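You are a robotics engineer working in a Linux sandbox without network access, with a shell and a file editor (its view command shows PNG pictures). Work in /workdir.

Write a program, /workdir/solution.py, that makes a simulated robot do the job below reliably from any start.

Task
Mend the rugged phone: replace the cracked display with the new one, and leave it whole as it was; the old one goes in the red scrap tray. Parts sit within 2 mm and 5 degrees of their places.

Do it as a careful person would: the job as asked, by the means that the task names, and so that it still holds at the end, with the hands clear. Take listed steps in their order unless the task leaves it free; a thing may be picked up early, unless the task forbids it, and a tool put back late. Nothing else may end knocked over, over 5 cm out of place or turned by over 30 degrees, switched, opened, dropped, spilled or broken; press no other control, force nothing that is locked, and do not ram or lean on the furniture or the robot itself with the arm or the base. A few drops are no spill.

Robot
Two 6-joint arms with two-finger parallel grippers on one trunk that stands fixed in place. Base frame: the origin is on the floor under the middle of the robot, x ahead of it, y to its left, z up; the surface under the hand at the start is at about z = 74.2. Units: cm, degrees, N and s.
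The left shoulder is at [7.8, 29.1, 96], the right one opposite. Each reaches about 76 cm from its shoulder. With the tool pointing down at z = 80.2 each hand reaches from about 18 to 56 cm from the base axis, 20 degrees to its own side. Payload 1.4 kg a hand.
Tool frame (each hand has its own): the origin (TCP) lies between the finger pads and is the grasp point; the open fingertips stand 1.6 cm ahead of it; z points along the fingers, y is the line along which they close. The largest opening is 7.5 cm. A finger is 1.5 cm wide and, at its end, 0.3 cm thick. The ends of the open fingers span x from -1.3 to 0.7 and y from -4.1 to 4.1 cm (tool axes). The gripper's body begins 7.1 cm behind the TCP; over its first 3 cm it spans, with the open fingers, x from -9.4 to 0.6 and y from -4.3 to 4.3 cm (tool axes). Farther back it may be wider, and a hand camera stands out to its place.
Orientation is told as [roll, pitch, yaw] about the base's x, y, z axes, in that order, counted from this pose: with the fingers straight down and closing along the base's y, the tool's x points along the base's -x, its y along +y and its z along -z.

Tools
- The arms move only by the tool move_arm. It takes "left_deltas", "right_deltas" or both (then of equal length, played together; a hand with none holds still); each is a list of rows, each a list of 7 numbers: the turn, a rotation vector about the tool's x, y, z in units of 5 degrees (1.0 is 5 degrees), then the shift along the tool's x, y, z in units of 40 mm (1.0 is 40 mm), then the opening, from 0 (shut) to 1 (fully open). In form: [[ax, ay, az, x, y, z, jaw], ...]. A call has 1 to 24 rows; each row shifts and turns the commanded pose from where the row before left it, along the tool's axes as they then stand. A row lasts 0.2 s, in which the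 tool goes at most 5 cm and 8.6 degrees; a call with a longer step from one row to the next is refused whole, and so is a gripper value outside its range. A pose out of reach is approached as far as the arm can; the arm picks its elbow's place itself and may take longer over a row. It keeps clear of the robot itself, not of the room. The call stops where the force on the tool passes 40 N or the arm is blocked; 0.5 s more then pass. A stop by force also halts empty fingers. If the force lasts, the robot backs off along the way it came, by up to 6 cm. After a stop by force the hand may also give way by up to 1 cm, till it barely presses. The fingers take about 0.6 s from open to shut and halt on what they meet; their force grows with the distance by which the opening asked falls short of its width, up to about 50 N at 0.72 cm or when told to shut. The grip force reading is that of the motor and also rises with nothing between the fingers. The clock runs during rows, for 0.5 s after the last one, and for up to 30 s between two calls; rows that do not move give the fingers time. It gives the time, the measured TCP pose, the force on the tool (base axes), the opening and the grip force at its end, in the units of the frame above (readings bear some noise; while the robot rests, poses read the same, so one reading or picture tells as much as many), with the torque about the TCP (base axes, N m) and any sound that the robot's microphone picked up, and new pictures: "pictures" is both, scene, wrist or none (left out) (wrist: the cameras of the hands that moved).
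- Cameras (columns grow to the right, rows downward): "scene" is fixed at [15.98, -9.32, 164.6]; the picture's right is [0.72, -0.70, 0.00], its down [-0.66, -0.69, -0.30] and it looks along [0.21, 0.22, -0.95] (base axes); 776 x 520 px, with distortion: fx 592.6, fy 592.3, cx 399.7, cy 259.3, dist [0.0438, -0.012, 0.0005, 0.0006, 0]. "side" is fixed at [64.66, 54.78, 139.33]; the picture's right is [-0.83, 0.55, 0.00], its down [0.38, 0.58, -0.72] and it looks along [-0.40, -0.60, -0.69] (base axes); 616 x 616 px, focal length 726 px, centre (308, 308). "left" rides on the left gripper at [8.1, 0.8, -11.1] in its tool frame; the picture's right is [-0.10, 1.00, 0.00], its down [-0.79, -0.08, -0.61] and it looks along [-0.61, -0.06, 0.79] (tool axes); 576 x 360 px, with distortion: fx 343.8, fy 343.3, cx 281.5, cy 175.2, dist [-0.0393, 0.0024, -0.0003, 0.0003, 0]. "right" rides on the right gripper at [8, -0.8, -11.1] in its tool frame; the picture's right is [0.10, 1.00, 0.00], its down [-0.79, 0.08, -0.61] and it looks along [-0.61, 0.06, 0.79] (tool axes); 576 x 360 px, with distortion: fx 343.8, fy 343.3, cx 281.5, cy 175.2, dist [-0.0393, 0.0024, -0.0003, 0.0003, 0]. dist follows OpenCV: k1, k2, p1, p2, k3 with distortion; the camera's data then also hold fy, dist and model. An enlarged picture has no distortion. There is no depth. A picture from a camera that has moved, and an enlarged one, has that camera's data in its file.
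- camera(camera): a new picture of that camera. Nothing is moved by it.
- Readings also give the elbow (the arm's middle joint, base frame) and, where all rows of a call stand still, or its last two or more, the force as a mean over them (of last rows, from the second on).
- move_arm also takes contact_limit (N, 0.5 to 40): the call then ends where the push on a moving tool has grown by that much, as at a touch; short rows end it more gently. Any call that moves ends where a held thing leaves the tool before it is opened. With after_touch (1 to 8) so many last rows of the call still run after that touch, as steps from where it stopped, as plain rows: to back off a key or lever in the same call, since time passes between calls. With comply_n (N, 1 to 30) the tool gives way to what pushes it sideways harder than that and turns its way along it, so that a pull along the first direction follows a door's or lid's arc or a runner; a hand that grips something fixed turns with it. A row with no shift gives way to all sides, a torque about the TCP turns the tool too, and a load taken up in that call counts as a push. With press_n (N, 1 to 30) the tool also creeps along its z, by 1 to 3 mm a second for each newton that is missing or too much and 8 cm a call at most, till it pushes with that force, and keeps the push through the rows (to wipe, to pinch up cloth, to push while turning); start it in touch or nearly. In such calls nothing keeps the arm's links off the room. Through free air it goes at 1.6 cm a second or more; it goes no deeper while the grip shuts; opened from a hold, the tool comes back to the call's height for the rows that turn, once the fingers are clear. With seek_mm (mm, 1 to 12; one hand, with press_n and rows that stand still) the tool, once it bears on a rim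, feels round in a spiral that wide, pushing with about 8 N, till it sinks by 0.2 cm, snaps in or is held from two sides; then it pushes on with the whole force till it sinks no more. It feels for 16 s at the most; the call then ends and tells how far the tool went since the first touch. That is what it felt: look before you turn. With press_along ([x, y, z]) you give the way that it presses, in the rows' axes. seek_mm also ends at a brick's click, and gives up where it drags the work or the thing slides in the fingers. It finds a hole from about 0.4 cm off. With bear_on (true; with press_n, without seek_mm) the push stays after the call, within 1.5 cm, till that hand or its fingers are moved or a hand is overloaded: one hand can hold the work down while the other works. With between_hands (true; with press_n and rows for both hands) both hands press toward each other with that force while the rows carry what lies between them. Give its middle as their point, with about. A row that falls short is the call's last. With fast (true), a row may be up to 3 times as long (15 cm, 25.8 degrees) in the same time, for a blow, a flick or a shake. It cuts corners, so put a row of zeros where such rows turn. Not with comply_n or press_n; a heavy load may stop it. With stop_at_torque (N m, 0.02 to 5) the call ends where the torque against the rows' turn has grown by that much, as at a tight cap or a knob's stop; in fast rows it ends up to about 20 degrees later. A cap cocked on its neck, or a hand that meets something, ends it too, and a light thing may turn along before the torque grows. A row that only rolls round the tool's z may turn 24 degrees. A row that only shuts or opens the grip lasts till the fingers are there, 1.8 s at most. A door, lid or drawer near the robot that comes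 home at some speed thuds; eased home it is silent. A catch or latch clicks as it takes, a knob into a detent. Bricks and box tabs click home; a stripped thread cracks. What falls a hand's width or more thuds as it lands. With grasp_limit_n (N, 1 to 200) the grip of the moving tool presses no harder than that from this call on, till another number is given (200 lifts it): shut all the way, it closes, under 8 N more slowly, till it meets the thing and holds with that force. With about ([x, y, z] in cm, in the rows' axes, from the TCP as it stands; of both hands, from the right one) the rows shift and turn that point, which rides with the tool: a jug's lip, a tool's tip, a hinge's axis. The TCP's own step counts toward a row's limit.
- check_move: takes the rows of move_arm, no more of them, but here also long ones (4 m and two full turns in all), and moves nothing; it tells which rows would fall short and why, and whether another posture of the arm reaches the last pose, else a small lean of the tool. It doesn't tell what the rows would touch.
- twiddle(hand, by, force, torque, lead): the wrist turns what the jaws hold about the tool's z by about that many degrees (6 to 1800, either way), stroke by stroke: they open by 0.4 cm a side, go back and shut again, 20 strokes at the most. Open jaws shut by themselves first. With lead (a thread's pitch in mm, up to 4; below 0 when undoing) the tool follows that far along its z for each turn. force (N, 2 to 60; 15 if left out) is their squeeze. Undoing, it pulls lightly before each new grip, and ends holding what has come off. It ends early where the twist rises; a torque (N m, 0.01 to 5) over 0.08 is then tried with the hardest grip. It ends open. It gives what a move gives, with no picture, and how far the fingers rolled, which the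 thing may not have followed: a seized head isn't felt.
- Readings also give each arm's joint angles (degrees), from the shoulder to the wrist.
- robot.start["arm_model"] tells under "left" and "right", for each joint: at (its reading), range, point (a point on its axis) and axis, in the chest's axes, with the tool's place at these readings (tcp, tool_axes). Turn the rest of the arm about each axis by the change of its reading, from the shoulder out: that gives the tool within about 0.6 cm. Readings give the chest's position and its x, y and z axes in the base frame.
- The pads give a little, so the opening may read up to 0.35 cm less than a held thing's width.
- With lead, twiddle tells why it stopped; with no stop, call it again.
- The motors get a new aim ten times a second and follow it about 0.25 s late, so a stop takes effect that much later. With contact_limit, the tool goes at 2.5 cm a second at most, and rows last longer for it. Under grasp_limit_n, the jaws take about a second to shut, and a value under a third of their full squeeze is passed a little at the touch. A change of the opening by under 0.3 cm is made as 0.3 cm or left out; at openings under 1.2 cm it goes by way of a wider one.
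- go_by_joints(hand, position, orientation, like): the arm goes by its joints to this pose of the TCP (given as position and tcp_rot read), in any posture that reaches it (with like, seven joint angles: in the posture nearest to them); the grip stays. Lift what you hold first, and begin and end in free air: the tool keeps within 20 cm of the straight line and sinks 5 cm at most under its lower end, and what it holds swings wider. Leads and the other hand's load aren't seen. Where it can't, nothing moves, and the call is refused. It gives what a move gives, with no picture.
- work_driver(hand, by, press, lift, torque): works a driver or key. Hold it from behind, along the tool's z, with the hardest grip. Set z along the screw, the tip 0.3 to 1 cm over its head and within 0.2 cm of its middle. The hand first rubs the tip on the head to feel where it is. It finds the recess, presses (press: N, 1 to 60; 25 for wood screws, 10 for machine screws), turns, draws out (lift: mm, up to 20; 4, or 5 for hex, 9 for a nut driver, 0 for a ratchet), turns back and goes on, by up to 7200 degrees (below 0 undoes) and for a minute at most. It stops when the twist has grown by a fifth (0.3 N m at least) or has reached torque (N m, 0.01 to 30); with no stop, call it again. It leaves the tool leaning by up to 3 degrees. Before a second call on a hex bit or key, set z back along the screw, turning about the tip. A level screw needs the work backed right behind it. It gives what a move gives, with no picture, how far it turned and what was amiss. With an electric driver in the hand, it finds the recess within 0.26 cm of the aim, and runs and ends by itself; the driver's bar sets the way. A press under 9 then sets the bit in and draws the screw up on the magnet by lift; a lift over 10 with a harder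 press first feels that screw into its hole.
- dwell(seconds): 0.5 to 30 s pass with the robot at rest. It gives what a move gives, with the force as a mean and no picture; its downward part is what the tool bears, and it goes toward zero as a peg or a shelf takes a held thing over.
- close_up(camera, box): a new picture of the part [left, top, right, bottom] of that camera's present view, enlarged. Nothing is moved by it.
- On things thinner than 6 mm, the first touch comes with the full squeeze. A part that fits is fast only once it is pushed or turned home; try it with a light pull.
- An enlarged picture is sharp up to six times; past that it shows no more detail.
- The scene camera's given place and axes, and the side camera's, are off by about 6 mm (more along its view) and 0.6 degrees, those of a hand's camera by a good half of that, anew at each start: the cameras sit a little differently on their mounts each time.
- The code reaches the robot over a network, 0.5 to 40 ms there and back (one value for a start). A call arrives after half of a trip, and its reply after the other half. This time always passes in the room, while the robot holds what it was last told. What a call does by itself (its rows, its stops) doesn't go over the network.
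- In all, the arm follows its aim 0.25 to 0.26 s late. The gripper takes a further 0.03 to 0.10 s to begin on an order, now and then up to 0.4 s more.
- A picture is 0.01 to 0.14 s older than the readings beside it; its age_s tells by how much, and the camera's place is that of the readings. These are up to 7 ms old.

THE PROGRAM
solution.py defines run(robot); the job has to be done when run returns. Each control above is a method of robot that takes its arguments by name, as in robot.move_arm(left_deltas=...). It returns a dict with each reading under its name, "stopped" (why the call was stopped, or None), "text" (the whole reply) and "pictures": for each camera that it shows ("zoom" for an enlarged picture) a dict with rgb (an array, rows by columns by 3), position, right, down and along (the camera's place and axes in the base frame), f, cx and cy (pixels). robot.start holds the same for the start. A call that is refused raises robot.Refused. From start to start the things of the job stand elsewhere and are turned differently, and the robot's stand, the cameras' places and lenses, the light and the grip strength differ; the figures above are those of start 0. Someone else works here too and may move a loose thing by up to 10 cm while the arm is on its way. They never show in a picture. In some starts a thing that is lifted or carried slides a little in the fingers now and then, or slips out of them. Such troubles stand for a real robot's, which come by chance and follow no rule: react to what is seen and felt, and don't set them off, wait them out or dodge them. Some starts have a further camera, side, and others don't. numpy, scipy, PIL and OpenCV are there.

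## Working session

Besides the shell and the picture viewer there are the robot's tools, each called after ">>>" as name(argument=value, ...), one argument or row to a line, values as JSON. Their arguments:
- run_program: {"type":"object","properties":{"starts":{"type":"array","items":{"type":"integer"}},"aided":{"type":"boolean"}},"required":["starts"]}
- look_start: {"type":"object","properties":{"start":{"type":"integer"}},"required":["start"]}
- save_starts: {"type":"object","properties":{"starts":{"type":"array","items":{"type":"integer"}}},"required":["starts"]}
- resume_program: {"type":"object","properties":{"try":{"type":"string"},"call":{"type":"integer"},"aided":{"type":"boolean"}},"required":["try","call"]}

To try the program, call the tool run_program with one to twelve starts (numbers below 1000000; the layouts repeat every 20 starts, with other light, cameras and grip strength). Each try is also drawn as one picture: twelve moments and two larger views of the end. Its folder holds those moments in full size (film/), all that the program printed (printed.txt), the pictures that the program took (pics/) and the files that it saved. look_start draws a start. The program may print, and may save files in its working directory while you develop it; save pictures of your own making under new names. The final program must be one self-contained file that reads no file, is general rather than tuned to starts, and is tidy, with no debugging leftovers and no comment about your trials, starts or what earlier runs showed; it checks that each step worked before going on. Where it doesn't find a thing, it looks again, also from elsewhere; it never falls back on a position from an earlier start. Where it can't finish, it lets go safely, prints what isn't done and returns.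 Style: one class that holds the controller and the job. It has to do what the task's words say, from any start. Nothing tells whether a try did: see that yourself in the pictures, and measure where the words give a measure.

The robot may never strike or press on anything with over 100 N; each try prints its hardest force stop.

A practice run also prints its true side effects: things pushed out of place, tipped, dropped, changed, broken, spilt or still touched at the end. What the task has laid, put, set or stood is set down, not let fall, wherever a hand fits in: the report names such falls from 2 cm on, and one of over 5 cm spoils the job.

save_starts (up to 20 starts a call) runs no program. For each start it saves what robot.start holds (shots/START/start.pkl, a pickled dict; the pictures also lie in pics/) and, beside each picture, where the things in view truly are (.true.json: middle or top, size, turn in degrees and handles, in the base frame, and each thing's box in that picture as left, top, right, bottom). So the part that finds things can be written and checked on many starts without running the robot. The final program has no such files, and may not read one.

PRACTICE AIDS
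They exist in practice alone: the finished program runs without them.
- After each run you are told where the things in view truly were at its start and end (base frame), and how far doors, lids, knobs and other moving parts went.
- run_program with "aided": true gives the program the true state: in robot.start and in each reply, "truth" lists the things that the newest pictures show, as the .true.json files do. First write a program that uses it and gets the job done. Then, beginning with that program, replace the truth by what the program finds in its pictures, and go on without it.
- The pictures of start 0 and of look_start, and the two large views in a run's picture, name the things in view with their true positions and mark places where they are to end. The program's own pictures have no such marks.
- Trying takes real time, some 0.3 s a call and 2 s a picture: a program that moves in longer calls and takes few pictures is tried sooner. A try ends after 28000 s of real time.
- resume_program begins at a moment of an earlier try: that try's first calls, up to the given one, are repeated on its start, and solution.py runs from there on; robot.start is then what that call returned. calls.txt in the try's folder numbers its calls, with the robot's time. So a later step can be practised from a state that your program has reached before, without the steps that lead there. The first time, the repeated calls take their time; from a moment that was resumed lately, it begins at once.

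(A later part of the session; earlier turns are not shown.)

```bash
cd /workdir; cut -c1-200 runs/033_start15/dev.txt | head -75; rm -f /tmp/a.png
```

```text
[0] ===== find_phone t=0
[4]    see s fixt:222/0.81 grey:59/1.00 oran:69/0.61 beze:228/0.99 far:4/1.00 fixtu[-0.19 -0.06  0.36 -0.09  0.28  0.74]
[4]   seek fixture [37.71  4.68 74.2   0.74]
[4] ===== find_others t=4
[6]    see s tray:235/0.94 tray[ 0.85 -1.04 -2.09 -0.57  0.75  0.6 ]
[6]   seek tray [ 38.23 -18.03  74.2    0.6 ]
[8]    see s new:160/0.99 new d[ 0.35 -0.31 -0.36  1.06 -1.88 -1.39]
[8]   seek new display [38.35 17.12 75.3  28.59]
[8] ===== get_ready right t=4
[12]   calibrate right [-0.17 -0.55 13.61]
[13] ===== get_ready left t=16
[16]   calibrate left [-0.24 -0.46 13.56]
[18]    see l fixt:110/0.99 grey:44/1.00 oran:71/0.96 beze:282/0.98 near:11/0.00 far:8/0.62 crac:22/0.91 slack[-0.23  0.2   0.01 -0.83  1.69  1.57]
[18] =====  grey bumper t=23
[22]    see l fixt:198/0.99 body:11/0.00 grey:67/1.00 beze:177/0.99 slack[-0.3  -0.06  0.13  0.44 -1.15  0.1 ]
[22]    see l grey:67/1.00
[24]    see l fixt:182/0.99 body:11/0.09 grey:75/0.99 beze:139/0.98 slack[ 0.19  0.14  0.07 -0.3   0.43  0.28]
[24]    see l grey:75/0.99
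[27]    see l fixt:125/0.99 body:11/0.00 grey:66/0.98 beze:61/0.97 slack[ 0.02 -0.04 -0.02  0.08 -0.2  -0.27]
[27]    see l grey:66/0.98
[29]   grip w=6.55
[29]   grasp grey bumper w=6.55 lean 15 held [-0.01  0.    0.01  0.13 -0.41 -0.  ]
[30]   grip w=0.0
[32]    see r fixt:78/0.97 body:29/0.93 oran:60/0.97 beze:175/1.00 crac:32/1.00 slack[-0.58 -0.06 -0.6  -1.36  0.7   3.04]
[34]    see r fixt:67/0.99 body:36/0.94 oran:10/1.00 beze:123/0.99 crac:25/0.88 slack[-0.13 -0.15 -0.    0.57  0.75  0.02]
[37]   hold_down tip [2.73 0.54 2.79] want [2.7  0.6  2.95] F [-2.5, -4.8, 18.2]
[40] HEARD pop
[45]    see l fixt:200/1.00 body:57/0.81 oran:74/0.69 beze:221/0.99 crac:22/1.00 slack[-0.12 -0.02 -0.05  0.25 -0.13  0.01]
[54]    see l grey:75/0.95 grey [ 0.05 -0.05 -0.02  0.01 -0.   -0.08]
[54]   lay grey bumper [32.   24.   74.2   0.74] -> [31.36 24.1  74.18  0.6 ]
[54] =====  orange bumper t=76
[57]    see l fixt:99/1.00 oran:72/0.97 beze:100/0.98 slack[ 0.32 -0.2  -0.14 -0.13  1.26 -0.13]
[57]    see l oran:72/0.97
[59]    see l fixt:69/1.00 oran:73/0.95 beze:132/0.98 slack[-0.16 -0.09  0.02  0.2  -0.4   0.07]
[59]    see l oran:73/0.95
[64]    see l fixt:52/1.00 oran:67/0.99 beze:138/0.98 slack[ 0.01 -0.01 -0.11  0.01 -0.19 -0.07]
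[64]    see l oran:67/0.99
[66]   grip w=6.55
[66]   grasp orange bumper w=6.55 lean 0 held [-0.05  0.    0.12  0.3  -0.3   0.  ]
[67]   grip w=0.0
[69]    see r fixt:113/0.99 body:38/0.92 beze:275/1.00 crac:43/1.00 slack[ 0.34  1.1   0.74 -1.3  -3.06 -0.94]
[71]    see r fixt:48/0.98 body:45/0.91 beze:140/0.99 crac:24/0.96 slack[-0.09 -0.16  0.05  0.21 -0.34 -0.17]
[73] HEARD pop
[74] STOPPED stopped in row 6 (right hand): the arm was blocked (hand on something outside); the commanded pose is now the measured one
[76] TROUBLE in command stopped in row 6 (right hand): the arm was blocked (hand on something outside); the commanded pose is now the measured one
[88]    see l fixt:74/1.00 oran:44/0.20 beze:130/0.95 slack[-0.07  0.01 -0.07 -0.    0.1   0.04]
[88]    see l oran:44/0.20
[88] TROUBLE in expect the orange bumper was not where it had been
[93]    see l fixt:74/0.97 oran:43/0.21 beze:126/0.94 slack[ 0.01  0.02  0.06  0.07  0.07 -0.06]
[93]    see l oran:43/0.21
[93] TROUBLE in expect the orange bumper was not where it had been
[98]    see l fixt:74/0.97 oran:43/0.23 beze:124/0.94 slack[-0.04 -0.02 -0.02  0.09 -0.13  0.03]
[98]    see l oran:43/0.23
[98] TROUBLE in expect the orange bumper was not where it had been
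[103]    see l fixt:74/0.97 oran:43/0.21 beze:122/0.94 slack[ 0.07  0.03  0.06 -0.08  0.13 -0.04]
[103]    see l oran:44/0.20
[103] TROUBLE in expect the orange bumper was not where it had been
[108]    see l fixt:73/0.99 oran:44/0.25 beze:124/0.94 slack[-0.04 -0.01 -0.05 -0.04 -0.04  0.01]
[108]    see l oran:44/0.25
[108] TROUBLE in expect the orange bumper was not where it had been
[108] ===== withdraw t=158
```

View /workdir/runs/033_start15/film.png

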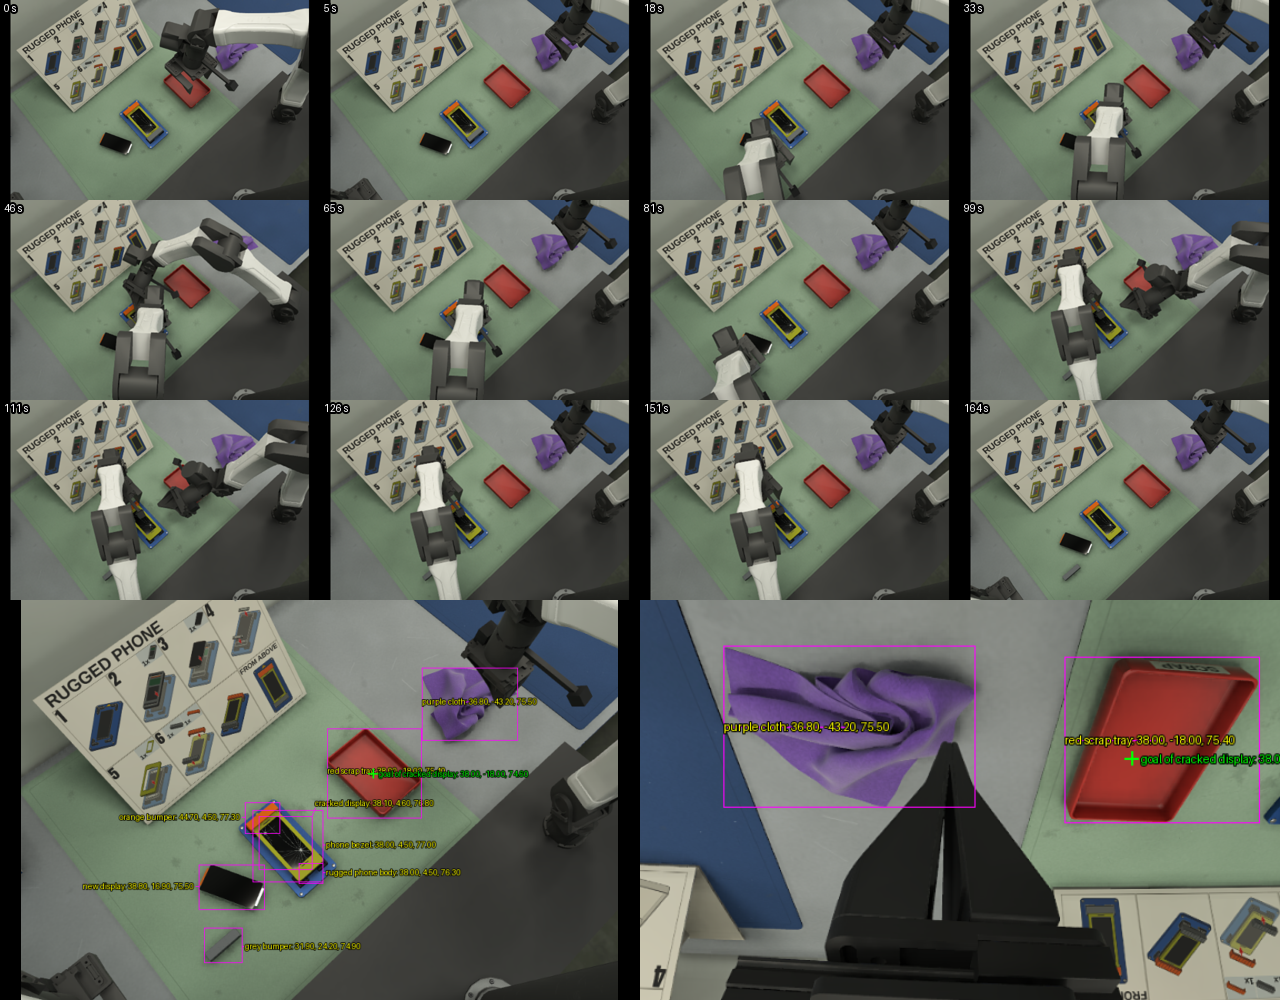

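```bash
cd /workdir; wc dev/p1.py dev/p2.py dev/harness.py; cat dev/p1.py
```

```text
  572  3547 27180 dev/p1.py
  796  4572 41197 dev/p2.py
   77   307  4521 dev/harness.py
 1445  8426 72898 total
"""Replace the cracked display of a rugged phone.

The left hand takes the phone apart and builds it up again. The right hand holds the phone down
while the snap fits are pulled off, and lays the old display in the scrap tray. Every grasp and
every fit is steered by matching the parts' edges in the hand camera's pictures.
Units are cm, degrees and N. A pose is a 4 x 4 matrix.
"""
import itertools

import cv2
import numpy as np
from scipy.ndimage import maximum_filter1d
from scipy.spatial import ConvexHull
from scipy.spatial.transform import Rotation


# ---------------------------------------------------------------- geometry

DOWN = np.diag([-1., 1., -1.])      # the tool's axes with the fingers straight down


def pose(place=(0, 0, 0), axes=None):
    T = np.eye(4)
    T[:3, 3] = place
    if axes is not None:
        T[:3, :3] = axes
    return T


def turn(x=0., y=0., z=0.):
    return Rotation.from_euler('xyz', [x, y, z], degrees=True).as_matrix()


def rise(height):
    return pose([0, 0, height])


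def inv(T):
    return pose(-T[:3, :3].T @ T[:3, 3], T[:3, :3].T)


def apply(T, points):
    return np.asarray(points) @ T[:3, :3].T + T[:3, 3]


def twist(v):
    return pose(v[:3], Rotation.from_rotvec(v[3:], degrees=True).as_matrix())


def gap(A, B):
    """The shift and the rotation vector that lead from pose B to pose A."""
    turned = Rotation.from_matrix(A[:3, :3] @ B[:3, :3].T).as_rotvec(degrees=True)
    return np.r_[A[:3, 3] - B[:3, 3], turned]


def stepped(T, v):
    return pose(T[:3, 3] + v[:3], twist(v)[:3, :3] @ T[:3, :3])


def between(A, B, step, angle):
    """Evenly spaced poses from just after A up to B."""
    v = gap(B, A)
    count = max(1, int(np.ceil(max(np.linalg.norm(v[:3]) / step, np.linalg.norm(v[3:]) / angle))))
    return [stepped(A, v * (i + 1) / count) for i in range(count)]


def heading(T):
    return np.degrees(np.arctan2(T[1, 0], T[0, 0]))


def flat(x, y, z, yaw):
    return pose([x, y, z], turn(z=yaw))


def corners(x, y, z):
    return np.array(list(itertools.product(x, y, z)), float)


def sphere(count):
    """Directions spread evenly over a sphere, and the six along the axes."""
    z, angle = np.linspace(-1, 1, count), np.arange(count) * np.pi * (3 - 5 ** .5)
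    return np.r_[np.c_[np.sqrt(1 - z ** 2) * np.cos(angle), np.sqrt(1 - z ** 2) * np.sin(angle), z], np.eye(3), -np.eye(3)]


DIRECTIONS = sphere(1500).astype(np.float32)


def extents(T, pieces):
    """Where each convex piece begins and ends along each of the directions."""
    along = [apply(T, piece).astype(np.float32) @ DIRECTIONS.T for piece in pieces]
    return np.array([(a.min(0), a.max(0)) for a in along])


def clearance(these, those):
    """The narrowest gap between two sets of pieces, given by their extents."""
    return (those[:, None, 0] - these[None, :, 1]).max(2).min()


# ---------------------------------------------------------------- the arms

JOINTS = [0, 1, 3, 4, 5, 6]                         # the six joints among the seven readings
STIFFNESS = np.array([80., 80, 80, 10, 10, 10])     # N m per radian
BACKLASH = np.array([.1, 0, 0, .07, .09, .12])      # degrees by which a link trails its motor
FRICTION = [[.42, 1.25, .8, .66, .62, .55],         # degrees by which a joint trails, going up
            [.42, 1.8, .95, .66, .62, .58]]         # and going down


def arm_model(start, hand):
    model = start['arm_model'][hand]
    chest = pose(start['chest position'], np.array(start['chest axes']).T)
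    axis = np.array(model['axis'])[JOINTS] @ chest[:3, :3].T
    tool = pose(model['tcp'], Rotation.from_matrix(np.array(model['tool_axes']).T).as_matrix())
    return dict(at=np.array(model['at'])[JOINTS], range=np.array(model['range'])[JOINTS],
                point=apply(chest, np.array(model['point'])[JOINTS]),
                axis=axis / np.linalg.norm(axis, axis=1)[:, None], tool=chest @ tool)


def chain(arm, q):
    """The tool's pose, and a point on each joint's axis and its direction."""
    turns = Rotation.from_rotvec(arm['axis'] * (q - arm['at'])[:, None], degrees=True).as_matrix()
    T, points, axes = np.eye(4), [], []
    for point, axis, R in zip(arm['point'], arm['axis'], turns):
        points.append(apply(T, point))
        axes.append(T[:3, :3] @ axis)
        T = T @ pose(point - R @ point, R)
    return T @ arm['tool'], np.array(points), np.array(axes)


def forward(arm, q):
    return chain(arm, q)[0]


def jacobian(arm, q):
    T, points, axes = chain(arm, q)
    return np.vstack([np.radians(np.cross(axes, T[:3, 3] - points)).T, axes.T])


def inverse(arm, T, q):
    """Joint angles near q that give the pose T, or None."""
    q = np.array(q, float)
    for _ in range(25):
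        error = gap(T, forward(arm, q))
        if np.abs(error).max() < 1e-3:
            return q
        J = jacobian(arm, q)
        step = np.linalg.solve(J.T @ J + 1e-5 * np.eye(6), J.T @ error)
        q += step * min(1, 25 / np.abs(step).max())
        q[2] = max(q[2], 15)
    return None


def posture(arm, T):
    """The elbow-up joint angles that give the pose T, or None if a joint would be near its end."""
    wrist = apply(T, [-4.4, 0, -16.6]) - arm['point'][0]
    swing = -np.degrees(np.arctan2(wrist[1], wrist[0]))
    q = inverse(arm, T, [swing, 40, 85, 45, 90, 0])
    if q is None:
        return None
    q[5] = (q[5] + 180) % 360 - 180
    inside = (q > arm['range'][:, 0] + 5) & (q < arm['range'][:, 1] - 5)
    return q if inside.all() and q[2] > 35 else None


def pushing(arm, q, force):
    """The commanded pose that makes the soft joints, standing at q, push with this force."""
    torque = np.degrees(jacobian(arm, q)[:3].T @ force) / 100
    return forward(arm, q + np.degrees(torque / STIFFNESS))


# ---------------------------------------------------------------- what the things look like

# Colour, and how much darker and brighter than that it may appear next to its neighbours.
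MATERIALS = dict(
    mat=((118, 138, 120), .7, 1.05), blue=((38, 61, 102), .65, 1.2), yellow=((148, 151, 44), .55, 1.1),
    orange=((203, 97, 28), .4, 1.1), grey=((88, 90, 88), .55, 1.4), black=((22, 22, 22), .5, 1.5),
    glass=((16, 16, 16), .4, 14), metal=((130, 132, 130), .45, 1.8), deck=((95, 96, 94), .8, 1.3),
    cell=((52, 52, 52), .8, 1.15), board=((30, 88, 48), .7, 1.2), red=((150, 52, 48), .5, 1.3),
    finger=((42, 42, 42), .6, 1.2))
NAMES = list(MATERIALS)
MAT, METAL, FINGER = (NAMES.index(name) for name in ('mat', 'metal', 'finger'))


def tones(rgb):
    """Brightness, red against green and yellow against blue, on a log scale."""
    r, g, b = np.moveaxis(np.log(np.asarray(rgb, np.float32) + 14), -1, 0)
    return np.stack([(r + g + b) / 5, r - g, (r + g) / 2 - b], -1)


TONE = tones([colour for colour, _, _ in MATERIALS.values()])
BRIGHTNESS = tones([[np.multiply(colour, k) for k in span] for colour, *span in MATERIALS.values()])[..., 0]


def block(material, x, y, z, radius=0., edges=True, step=.22):
    """An upright block with rounded corners: its bounding planes and points along its edges."""
    middle = np.array([np.mean(x), np.mean(y), np.mean(z)])
    core = np.array([np.ptp(x), np.ptp(y), np.ptp(z)]) / 2 - [radius, radius, 0]
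    around = np.arange(16) * np.pi / 8
    normals = np.r_[np.c_[np.cos(around), np.sin(around), 0 * around], [[0, 0, 1], [0, 0, -1]]]
    offsets = normals @ middle + np.abs(normals) @ core + radius * (normals[:, 2] == 0)
    points, tangents = [], []
    for k in range(4 if edges else 0):
        out = turn(z=90 * k)[:, 0].round()
        along = np.array([-out[1], out[0], 0])
        depth, half = abs(out @ core), abs(along @ core)
        count = int(2 * half / step)
        rim = [(out * (depth + radius) + along * half * (2 * (i + .5) / count - 1), out) for i in range(count)]
        count = int(np.ceil(2.4 * radius / step))
        for angle in (np.arange(count) + .5) / max(count, 1) * np.pi / 2:
            normal = out * np.cos(angle) + along * np.sin(angle)
            rim.append((out * depth + along * half + normal * radius, normal))
        for (point, normal), level in itertools.product(rim, (core[2], -core[2])[:1 + (core[2] > .03)]):
            points.append(middle + point + [0, 0, level])
            tangents.append([-normal[1], normal[0], 0])
    return dict(material=NAMES.index(material), normals=normals, offsets=offsets, corners=corners(x, y, z),
                points=np.reshape(points, (-1, 3)), tangents=np.reshape(tangents, (-1, 3)))


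def lump(material, points):
    """A convex body that hides what lies behind it."""
    planes = np.resize(np.unique(ConvexHull(points).equations.round(5), axis=0), (18, 4))
    return dict(material=NAMES.index(material), normals=planes[:, :3], offsets=-planes[:, 3], corners=points,
                points=np.zeros((0, 3)), tangents=np.zeros((0, 3)))


def span(half):
    return -half, half


def fixture_shape():
    shape = [block('blue', span(9.18), span(4.535), (0, .83), .79),
             block('black', span(5.2), span(1.9), (.83, 1.4), edges=False),
             lump('yellow', [[x, y, z] for x, y in ((7.5, -1.1), (7.5, 1.1), (8.9, 0)) for z in (.7, .85)])]
    for a, b in itertools.product((1, -1), repeat=2):
        shape += [block('black', (a * 5.75, a * 7.73), (b * 2.955, b * 3.38), (.83, 1.81)),
                  block('black', (a * 7.29, a * 7.73), (b * 1.18, b * 3.38), (.83, 1.81)),
                  block('metal', (a * 8.2, a * 8.9), (b * 3.55, b * 4.25), (.83, .98), .35, edges=False)]
    return shape


def body_shape():
    shape = [block('black', span(7.2), span(2.845), (1.39, 2.42), .5),
             block('deck', span(7.2), span(2.845), (2.42, 2.43), .5),
             block('cell', (-4.5, 1.38), span(2.), (2.43, 2.44), .3),
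             block('board', (2.08, 4.59), span(2.), (2.43, 2.44), .2),
             block('orange', (5.21, 5.62), span(1.72), (2.43, 2.44))]
    for a in (1, -1):
        shape += [block('black', (a * 5.69, a * 6.555), span(2.4), (2.43, 2.55)),
                  block('black', span(4.98), (a * 2.52, a * 2.665), (2.43, 2.56))]
        shape += [block('metal', (a * 5.85, a * 6.15), (b * 1.45, b * 1.75), (2.55, 2.86), .15, edges=False)
                  for b in (1, -1)]
    return shape


def display_shape():
    return [block('metal', span(5.19), span(2.505), (0, .45), .3, edges=False),
            block('glass', span(5.19), span(2.505), (.45, .47), .3),
            block('orange', (5, 5.65), span(1.72), (0, .08)),
            block('metal', (-5.65, -5), span(1.72), (0, .08))]


def bracket_shape():
    """Only the top face, since the polished sides mirror their surroundings."""
    return [block('metal', span(.52), span(2.2), (.37, .39), step=.15)] + [
        block('mat', span(.205), (b * 1.395, b * 1.805), (.39, .4), .205, step=.12) for b in (1, -1)]


def bezel_shape():
    shape = []
    for a in (1, -1):
        shape += [block('yellow', span(6.7), (a * 2.29, a * 3.005), (.66, .68)),
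                  block('yellow', span(6.7), (a * 2.72, a * 3.005), (0, .66)),
                  block('yellow', (a * 4.98, a * 6.7), span(2.5), (.66, .68)),
                  block('yellow', (a * 6.2, a * 7.2), span(3.005), (0, .68), .5),
                  block('black', (a * 5.36, a * 5.52), span(.8), (.68, .7), edges=False)]
    return shape


def bumper_shape(material, end):
    return [block(material, span(.835), span(3.275), (.98, 1.33), .18),
            block(material, (end * .6, end * .86), span(3.065), (0, .98))] + [
        block(material, (-end * .85, end * .86), (b * 3.065, b * 3.305), (0, .98)) for b in (1, -1)]


def tray_shape():
    shape = [block('red', span(8.), span(5.5), (0, .4), .9)]
    for a in (1, -1):
        shape += [block('red', span(7.4), (a * 5.2, a * 5.5), (.4, 2.4)),
                  block('red', (a * 7.7, a * 8.), span(4.9), (.4, 2.4))]
    return shape


def rest_shape():
    return [block('black', span(3.4), span(2.), (0, 1.1), edges=False)]


def hand_pieces(hand, opening, margin=0.):
    """The corners of the convex pieces of a hand: fingers from the tips up, body, wrist and camera."""
    levels = [(1.6 + margin, -.45, .3), (.2, -1.75, .65), (-2, -3.7, 1.6), (-5.2, -6.2, 2.6), (-6.2, -9.4, 3.5),
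              (-7.3, -9.4, 3.5)]
    pieces = [np.array([[x, side * y, z] for z, back, thick in pair for x in (back - margin, .65 + margin)
                        for y in (opening / 2 - margin, opening / 2 + thick + margin)])
              for pair in zip(levels, levels[1:]) for side in (1, -1)]
    side = 1 if hand == 'left' else -1
    camera = pose([8.1, .8 * side, -11.1], turn(y=-37.6))
    return pieces + [corners((-9.4 - margin, .65 + margin), span(4.3 + margin), (-10.1, -7.1 + margin)),
                     corners((-7.4, -1.4), span(3), (-22, -10)),
                     apply(camera, corners(span(1.3), span(1.3), (-2.6, -.4)))]


def hand_shape(hand, opening, margin):
    return [lump('finger', piece) for piece in hand_pieces(hand, opening, margin)]


def finger_outline(opening):
    """Points along the fingers' outline as the hand camera sees it, and their tangents."""
    lines = [((-1.711, .006, .2), (-.504, .016, 1.618), 8), ((-.504, .016, 1.618), (.6, .016, 1.608), 8),
             ((.62, .14, 1.6), (.62, .22, 1.6), 4), ((.65, .271, 1.55), (.65, .55, 0), 12)]
    points, tangents = [], []
    for side, (a, b, count) in itertools.product((1, -1), lines):
        a, b = (np.add(end, [0, opening / 2, 0]) * [1, side, 1] for end in (a, b))
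        points += list(np.linspace(a + .12 * (b - a), b - .12 * (b - a), count))
        tangents += [(a - b) * side] * count
    return np.array(points), np.array(tangents)


# ---------------------------------------------------------------- matching edges in a picture

def make_view(picture):
    """A picture without distortion, with its camera's data."""
    rgb, f = picture['rgb'], picture['f']
    centre = np.array([picture['cx'], picture['cy']]) - .5
    if 'dist' in picture:
        lens = [np.array([[f, 0, centre[0]], [0, fy, centre[1]], [0, 0, 1]]) for fy in (picture['fy'], f)]
        rgb = cv2.undistort(rgb, lens[0], np.array(picture['dist']), None, lens[1])
    axes = Rotation.from_matrix(np.c_[picture['right'], picture['down'], picture['along']]).as_matrix()
    return dict(rgb=rgb.astype(np.float32), f=f, centre=centre, size=np.array(rgb.shape[1::-1]),
                pose=pose(picture['position'], axes))


def pixels(view, points):
    return points[..., :2] / np.maximum(points[..., 2:], 1e-3) * view['f'] + view['centre']


def read_at(image, uv):
    uv = uv.astype(np.float32)
    return cv2.remap(image, uv[..., 0], uv[..., 1], cv2.INTER_LINEAR, borderMode=cv2.BORDER_REPLICATE)


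def placed(scene, name):
    """The pose of a node of a scene in the frame of the scene's root."""
    return placed(scene, scene[name]['on']) @ scene[name]['pose'] if name in scene else np.eye(4)


def cast(view, scene, uv):
    """The depth and the material of what each pixel shows; the mat where it shows nothing else."""
    rays = np.c_[(uv - view['centre']) / view['f'], np.ones(len(uv))].astype(np.float32)
    depth, material = np.full(len(uv), 1e3), np.zeros(len(uv), int)
    for name, node in scene.items():
        T = placed(scene, name)
        for solid in node.get('shape', ()):
            normals = solid['normals'] @ T[:3, :3].T
            slope = normals.astype(np.float32) @ rays.T + 1e-9
            reach = (solid['offsets'] + normals @ T[:3, 3]).astype(np.float32)[:, None] / slope
            enter, leave = np.where(slope < 0, reach, -1e3).max(0), np.where(slope > 0, reach, 1e3).min(0)
            hit = (0 < enter) & (enter < leave) & (enter < depth - 1e-3)
            depth[hit], material[hit] = enter[hit], solid['material']
    return depth, material


def project_edges(view, T, points, tangents):
    uv = pixels(view, apply(T, points))
    along = pixels(view, apply(T, points + .01 * tangents)) - uv
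    along /= np.linalg.norm(along, axis=1)[:, None] + 1e-9
    return dict(points=points, uv=uv, normal=np.c_[-along[:, 1], along[:, 0]], depth=apply(T, points)[:, 2])


def chosen(samples, keep):
    return {key: value[keep] for key, value in samples.items()}


def visible_edges(view, scene, names):
    """The points on these things' edges that show as a border between two materials."""
    found = []
    for name in names:
        points, tangents = (np.concatenate([solid[key] for solid in scene[name]['shape']])
                            for key in ('points', 'tangents'))
        found.append(dict(project_edges(view, placed(scene, name), points, tangents),
                          name=np.full(len(points), name)))
    S = {key: np.concatenate([part[key] for part in found]) for key in found[0]}
    S = chosen(S, (S['depth'] > 1) & (S['uv'] > 5).all(1) & (S['uv'] < view['size'] - 6).all(1))
    beside = S['uv'] + np.array([-3.5, -1, 1, 3.5])[:, None, None] * S['normal']
    depth, material = (a.reshape(4, -1) for a in cast(view, scene, beside.reshape(-1, 2)))
    S['a'], S['b'] = material[1], material[2]
    in_front = (np.abs(depth[1:3] - S['depth']) < .08 + 4 * S['depth'] / view['f']).any(0)
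    border = (material[0] == S['a']) & (S['a'] != S['b']) & (S['b'] == material[3])
    return chosen(S, in_front & border & (material != FINGER).all(0))


def by_tint(S):
    """The samples between metal and mat, which differ in tint but not reliably in brightness."""
    return ((np.minimum(S['a'], S['b']) == MAT) & (np.maximum(S['a'], S['b']) == METAL))[:, None, None]


def likeness(S, change):
    """How much each change of tone looks like the border between its sample's two materials."""
    a, b = S['a'][:, None], S['b'][:, None]
    change = np.where(by_tint(S), change * [0, 2, 1], change)
    expected = np.broadcast_to(TONE[b] - TONE[a], change.shape).copy()
    size = np.clip(np.linalg.norm(expected, axis=-1), .25, .6)
    expected[..., 0] = np.clip(change[..., 0], BRIGHTNESS[b, 0] - BRIGHTNESS[a, 1], BRIGHTNESS[b, 1] - BRIGHTNESS[a, 0])
    along = (change * expected).sum(-1) / (np.linalg.norm(expected, axis=-1) + 1e-3)
    cosine = along / (np.linalg.norm(change, axis=-1) + .01)
    return np.sqrt(np.clip(along / size, 0, 1.3)) * np.clip(cosine, 0, 1) ** 3


def find_edges(view, S, reach):
    """Search across each sample for its border; gives where it is and how good it looks."""
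    if not len(S['uv']):
        return S['uv'], np.zeros(0)
    steps = np.arange(-reach - 4, reach + 4.01, .5)
    line = S['uv'][:, None] + steps[:, None] * S['normal'][:, None]
    profile = sum(read_at(view['rgb'], line + k * S['normal'][:, None, ::-1] * [1, -1]) for k in (-1.5, 0, 1.5)) / 3
    tone = tones(profile)
    score = likeness(S, tone[:, 12:-4] - tone[:, 4:-12])
    best = (score * (1 - .35 * (steps[8:-8] / reach) ** 2)).argmax(1)
    rows = np.arange(len(best))
    quality = score[rows, best]
    profile = np.where(by_tint(S), 100 * tone * [0, 1, 0], profile)
    for _ in range(2):
        window = profile[rows[:, None], best[:, None] + np.arange(2, 15)]
        before, after = window[:, :2].mean(1, keepdims=True), window[:, -2:].mean(1, keepdims=True)
        share = ((window - before) * (after - before)).sum(2) / (((after - before) ** 2).sum(2) + 1e-3)
        offset = steps[best + 8] + (.5 - np.clip(share[:, 1:-1], -.2, 1.2)).sum(1) / 2
        best = np.clip(np.round((offset + reach) * 2).astype(int), 0, score.shape[1] - 1)
    return S['uv'] + offset[:, None] * S['normal'], quality


def find_shift(view, S, reach, scale=3):
    """The shift of the whole picture, up to reach pixels, under which the samples match best."""
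    if not len(S['uv']) or not reach:
        return np.zeros(2)
    small = cv2.resize(view['rgb'], None, fx=1 / scale, fy=1 / scale, interpolation=cv2.INTER_AREA)
    small = cv2.GaussianBlur(tones(small), (0, 0), .7)
    grid = np.arange(-(reach // scale), reach // scale + 1) * scale
    shifts = np.stack(np.meshgrid(grid, grid), -1).reshape(-1, 2)
    S = chosen(S, np.linspace(0, len(S['uv']) - 1, min(160, len(S['uv']))).astype(int))
    sides = [read_at(small, ((S['uv'] + k * S['normal'])[:, None] + shifts + .5) / scale - .5) for k in (-4, 4)]
    score = likeness(S, sides[1] - sides[0]).mean(0)
    return shifts[(score * (1 - .15 * (shifts ** 2).sum(1) / reach ** 2)).argmax()]


def adjust(view, scene, priors, S, seen, quality, tolerance):
    """Move the scene's free nodes so that the samples fall on the borders seen; gives the misses."""
    def carried_by(name, node):
        return name == node or name in scene and carried_by(scene[name]['on'], node)

    groups = {name: S['name'] == name for name in set(S['name'])}
    for _ in range(5):
        points = np.zeros_like(S['points'])
        for name, rows in groups.items():
            points[rows] = apply(placed(scene, name), S['points'][rows])
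        miss = ((pixels(view, points) - seen) * S['normal']).sum(1)
        depth = points[:, 2:]
        slope = np.c_[S['normal'], -(S['normal'] * points[:, :2] / depth).sum(1)] * view['f'] / depth
        columns, drift = [], []
        for node, (start, spread) in priors.items():
            T = placed(scene, node)
            rows = np.isin(S['name'], [name for name in groups if carried_by(name, node)])
            lever = np.radians(np.cross(points - T[:3, 3], slope))
            columns.append(np.c_[slope @ T[:3, :3], lever @ T[:3, :3]] * rows[:, None])
            drift.append(gap(inv(start) @ scene[node]['pose'], np.eye(4)))
        J = np.hstack(columns)
        firmness = 1 / np.concatenate([spread for _, spread in priors.values()]) ** 2
        weight = (quality > .4) * quality / (1 + (miss / tolerance) ** 2) ** 2 / (1.5 * tolerance) ** 2
        step = -np.linalg.solve(J.T @ (J * weight[:, None]) + np.diag(firmness),
                                J.T @ (weight * miss) + firmness * np.concatenate(drift))
        for node, v in zip(priors, step.reshape(-1, 6)):
            scene[node]['pose'] = scene[node]['pose'] @ twist(v)
    return miss


def track(view, scene, names, spreads, search=0):
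    """Fit the nodes named in spreads, each within its six spreads, to the edges of the named things.

    With search, the things may be that many pixels off. Gives each thing's number of visible
    edge points and the share of them that match."""
    priors = {node: (scene[node]['pose'], np.array(spread, float)) for node, spread in spreads.items()}
    fits = []
    for attempt in range(3):
        S = visible_edges(view, scene, names)
        shift = find_shift(view, S, 21 if attempt else search)
        if attempt and np.abs(shift).max() < 4:
            break
        if shift.any():
            adjust(view, scene, priors, S, S['uv'] + shift, np.ones(len(S['uv'])), 8.)
        for reach in (12, 7, 4, 3)[bool(attempt):]:
            S = visible_edges(view, scene, names)
            seen, quality = find_edges(view, S, reach)
            miss = adjust(view, scene, priors, S, seen, quality, max(1., reach / 3))
        good = (quality > .4) & (np.abs(miss) < 1.3)
        fits.append((good, S['name'], {node: scene[node]['pose'] for node in priors}))
        if good.sum() >= .88 * len(good):
            break
    good, owner, poses = max(fits, key=lambda fit: fit[0].sum() - .5 * len(fit[0]))
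    for node in priors:
        scene[node]['pose'] = poses[node]
    return {name: ((owner == name).sum(), good[owner == name].sum() / max(1, (owner == name).sum())) for name in names}


# ---------------------------------------------------------------- the bench from above

BENCH = 74.2                # the height of the mat
CELL = .2
GRID = np.stack(np.meshgrid(np.arange(12, 68, CELL), np.arange(-44, 56, CELL), indexing='ij'), -1)


def overhead(view, scene, height):
    """The tones of a picture on a level plane of the bench, relative to the mat's, and where they can be seen."""
    points = apply(placed(scene, 'bench'), np.dstack([GRID, np.full(GRID.shape[:2], height)]))
    uv = pixels(view, points)
    clear = ((uv > 3) & (uv < view['size'] - 4)).all(-1)[::3, ::3]
    clear[clear] = cast(view, scene, uv[::3, ::3][clear])[0] >= 1e3
    clear = cv2.erode(clear.astype(np.uint8), np.ones((3, 3)))
    clear = cv2.resize(clear, uv.shape[1::-1], interpolation=cv2.INTER_NEAREST) > 0
    rgb = read_at(cv2.GaussianBlur(view['rgb'], (0, 0), .8), uv)
    tint = tones(rgb)[..., 1:]
    greenish = clear & (np.linalg.norm(tint - TONE[MAT, 1:], axis=-1) < .2) & (rgb[..., 1] > 50)
    if greenish.sum() < 1000:
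        return tones(rgb), clear & False
    mat = greenish & (tint[..., 0] <= np.percentile(tint[greenish, 0], 20))
    for _ in range(3):
        mat = greenish & (np.linalg.norm(tint - np.median(tint[mat], axis=0), axis=-1) < .07)
    return tones(rgb * np.array(MATERIALS['mat'][0]) / np.median(rgb[mat], axis=0)), clear


def resemblance(tone, material):
    """How much each tone looks like a material, from 0 to 1."""
    tint = TONE[material, 1:]
    off_tint = np.linalg.norm(tone[..., 1:] - tint, axis=-1) / (.07 + .3 * max(0, np.linalg.norm(tint) - .2))
    off_light = (tone[..., 0] - np.clip(tone[..., 0], *BRIGHTNESS[material])) / .2
    return np.exp(-(off_tint ** 2 + off_light ** 2) / 2)


def from_above(things, radius):
    """The materials that these things show from above, ringed by mat; -1 elsewhere."""
    steps = np.arange(-round(radius / CELL), round(radius / CELL) + 1)
    uv = np.stack(np.meshgrid(steps, -steps, indexing='ij'), -1).reshape(-1, 2)
    scene = dict(things, bench=dict(on='camera', pose=pose([0, 0, 200], np.diag([1., -1, -1]))))
    depth, material = (a.reshape(len(steps), -1) for a in cast(dict(f=200 / CELL, centre=0), scene, uv))
    away = cv2.distanceTransform((depth >= 1e3).astype(np.uint8), cv2.DIST_L2, 3) * CELL
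    return np.where((away == 0) | (away > .5) & (away < 1.5), material, -1).astype(np.float32)


def best_places(template, tone, clear):
    """The few places and headings, best first, at which the bench looks like the template."""
    materials = [m for m in np.unique(template).astype(int) if m >= 0 and (template == m).sum() > 20]
    looks = {m: np.where(clear, resemblance(tone, m), .3).astype(np.float32) for m in materials}
    weight = {m: np.sqrt((template == m).sum()) for m in materials if m != MAT}
    middle, yaws, scores = (len(template) - 1) / 2, np.arange(-90, 90, 7.5), []
    for yaw in yaws:
        turned = cv2.warpAffine(template, cv2.getRotationMatrix2D((middle, middle), yaw, 1), template.shape,
                                flags=cv2.INTER_NEAREST, borderValue=-1)
        mean = {m: cv2.filter2D(looks[m], -1, (turned == m) / np.float32((turned == m).sum()),
                                borderType=cv2.BORDER_CONSTANT) for m in materials}
        scores.append(mean[MAT] ** 2 * sum(mean[m] * weight[m] for m in weight) / sum(weight.values()))
    best, score = np.argmax(scores, 0), np.max(scores, 0)
    found = []
    while score.max() > .2 and len(found) < 3:
        cell = np.unravel_index(score.argmax(), score.shape)
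        found.append((*GRID[cell], yaws[best[cell]], score[cell]))
        score[np.linalg.norm(GRID - GRID[cell], axis=-1) < 2 + middle * CELL / 2] = 0
    return found
```

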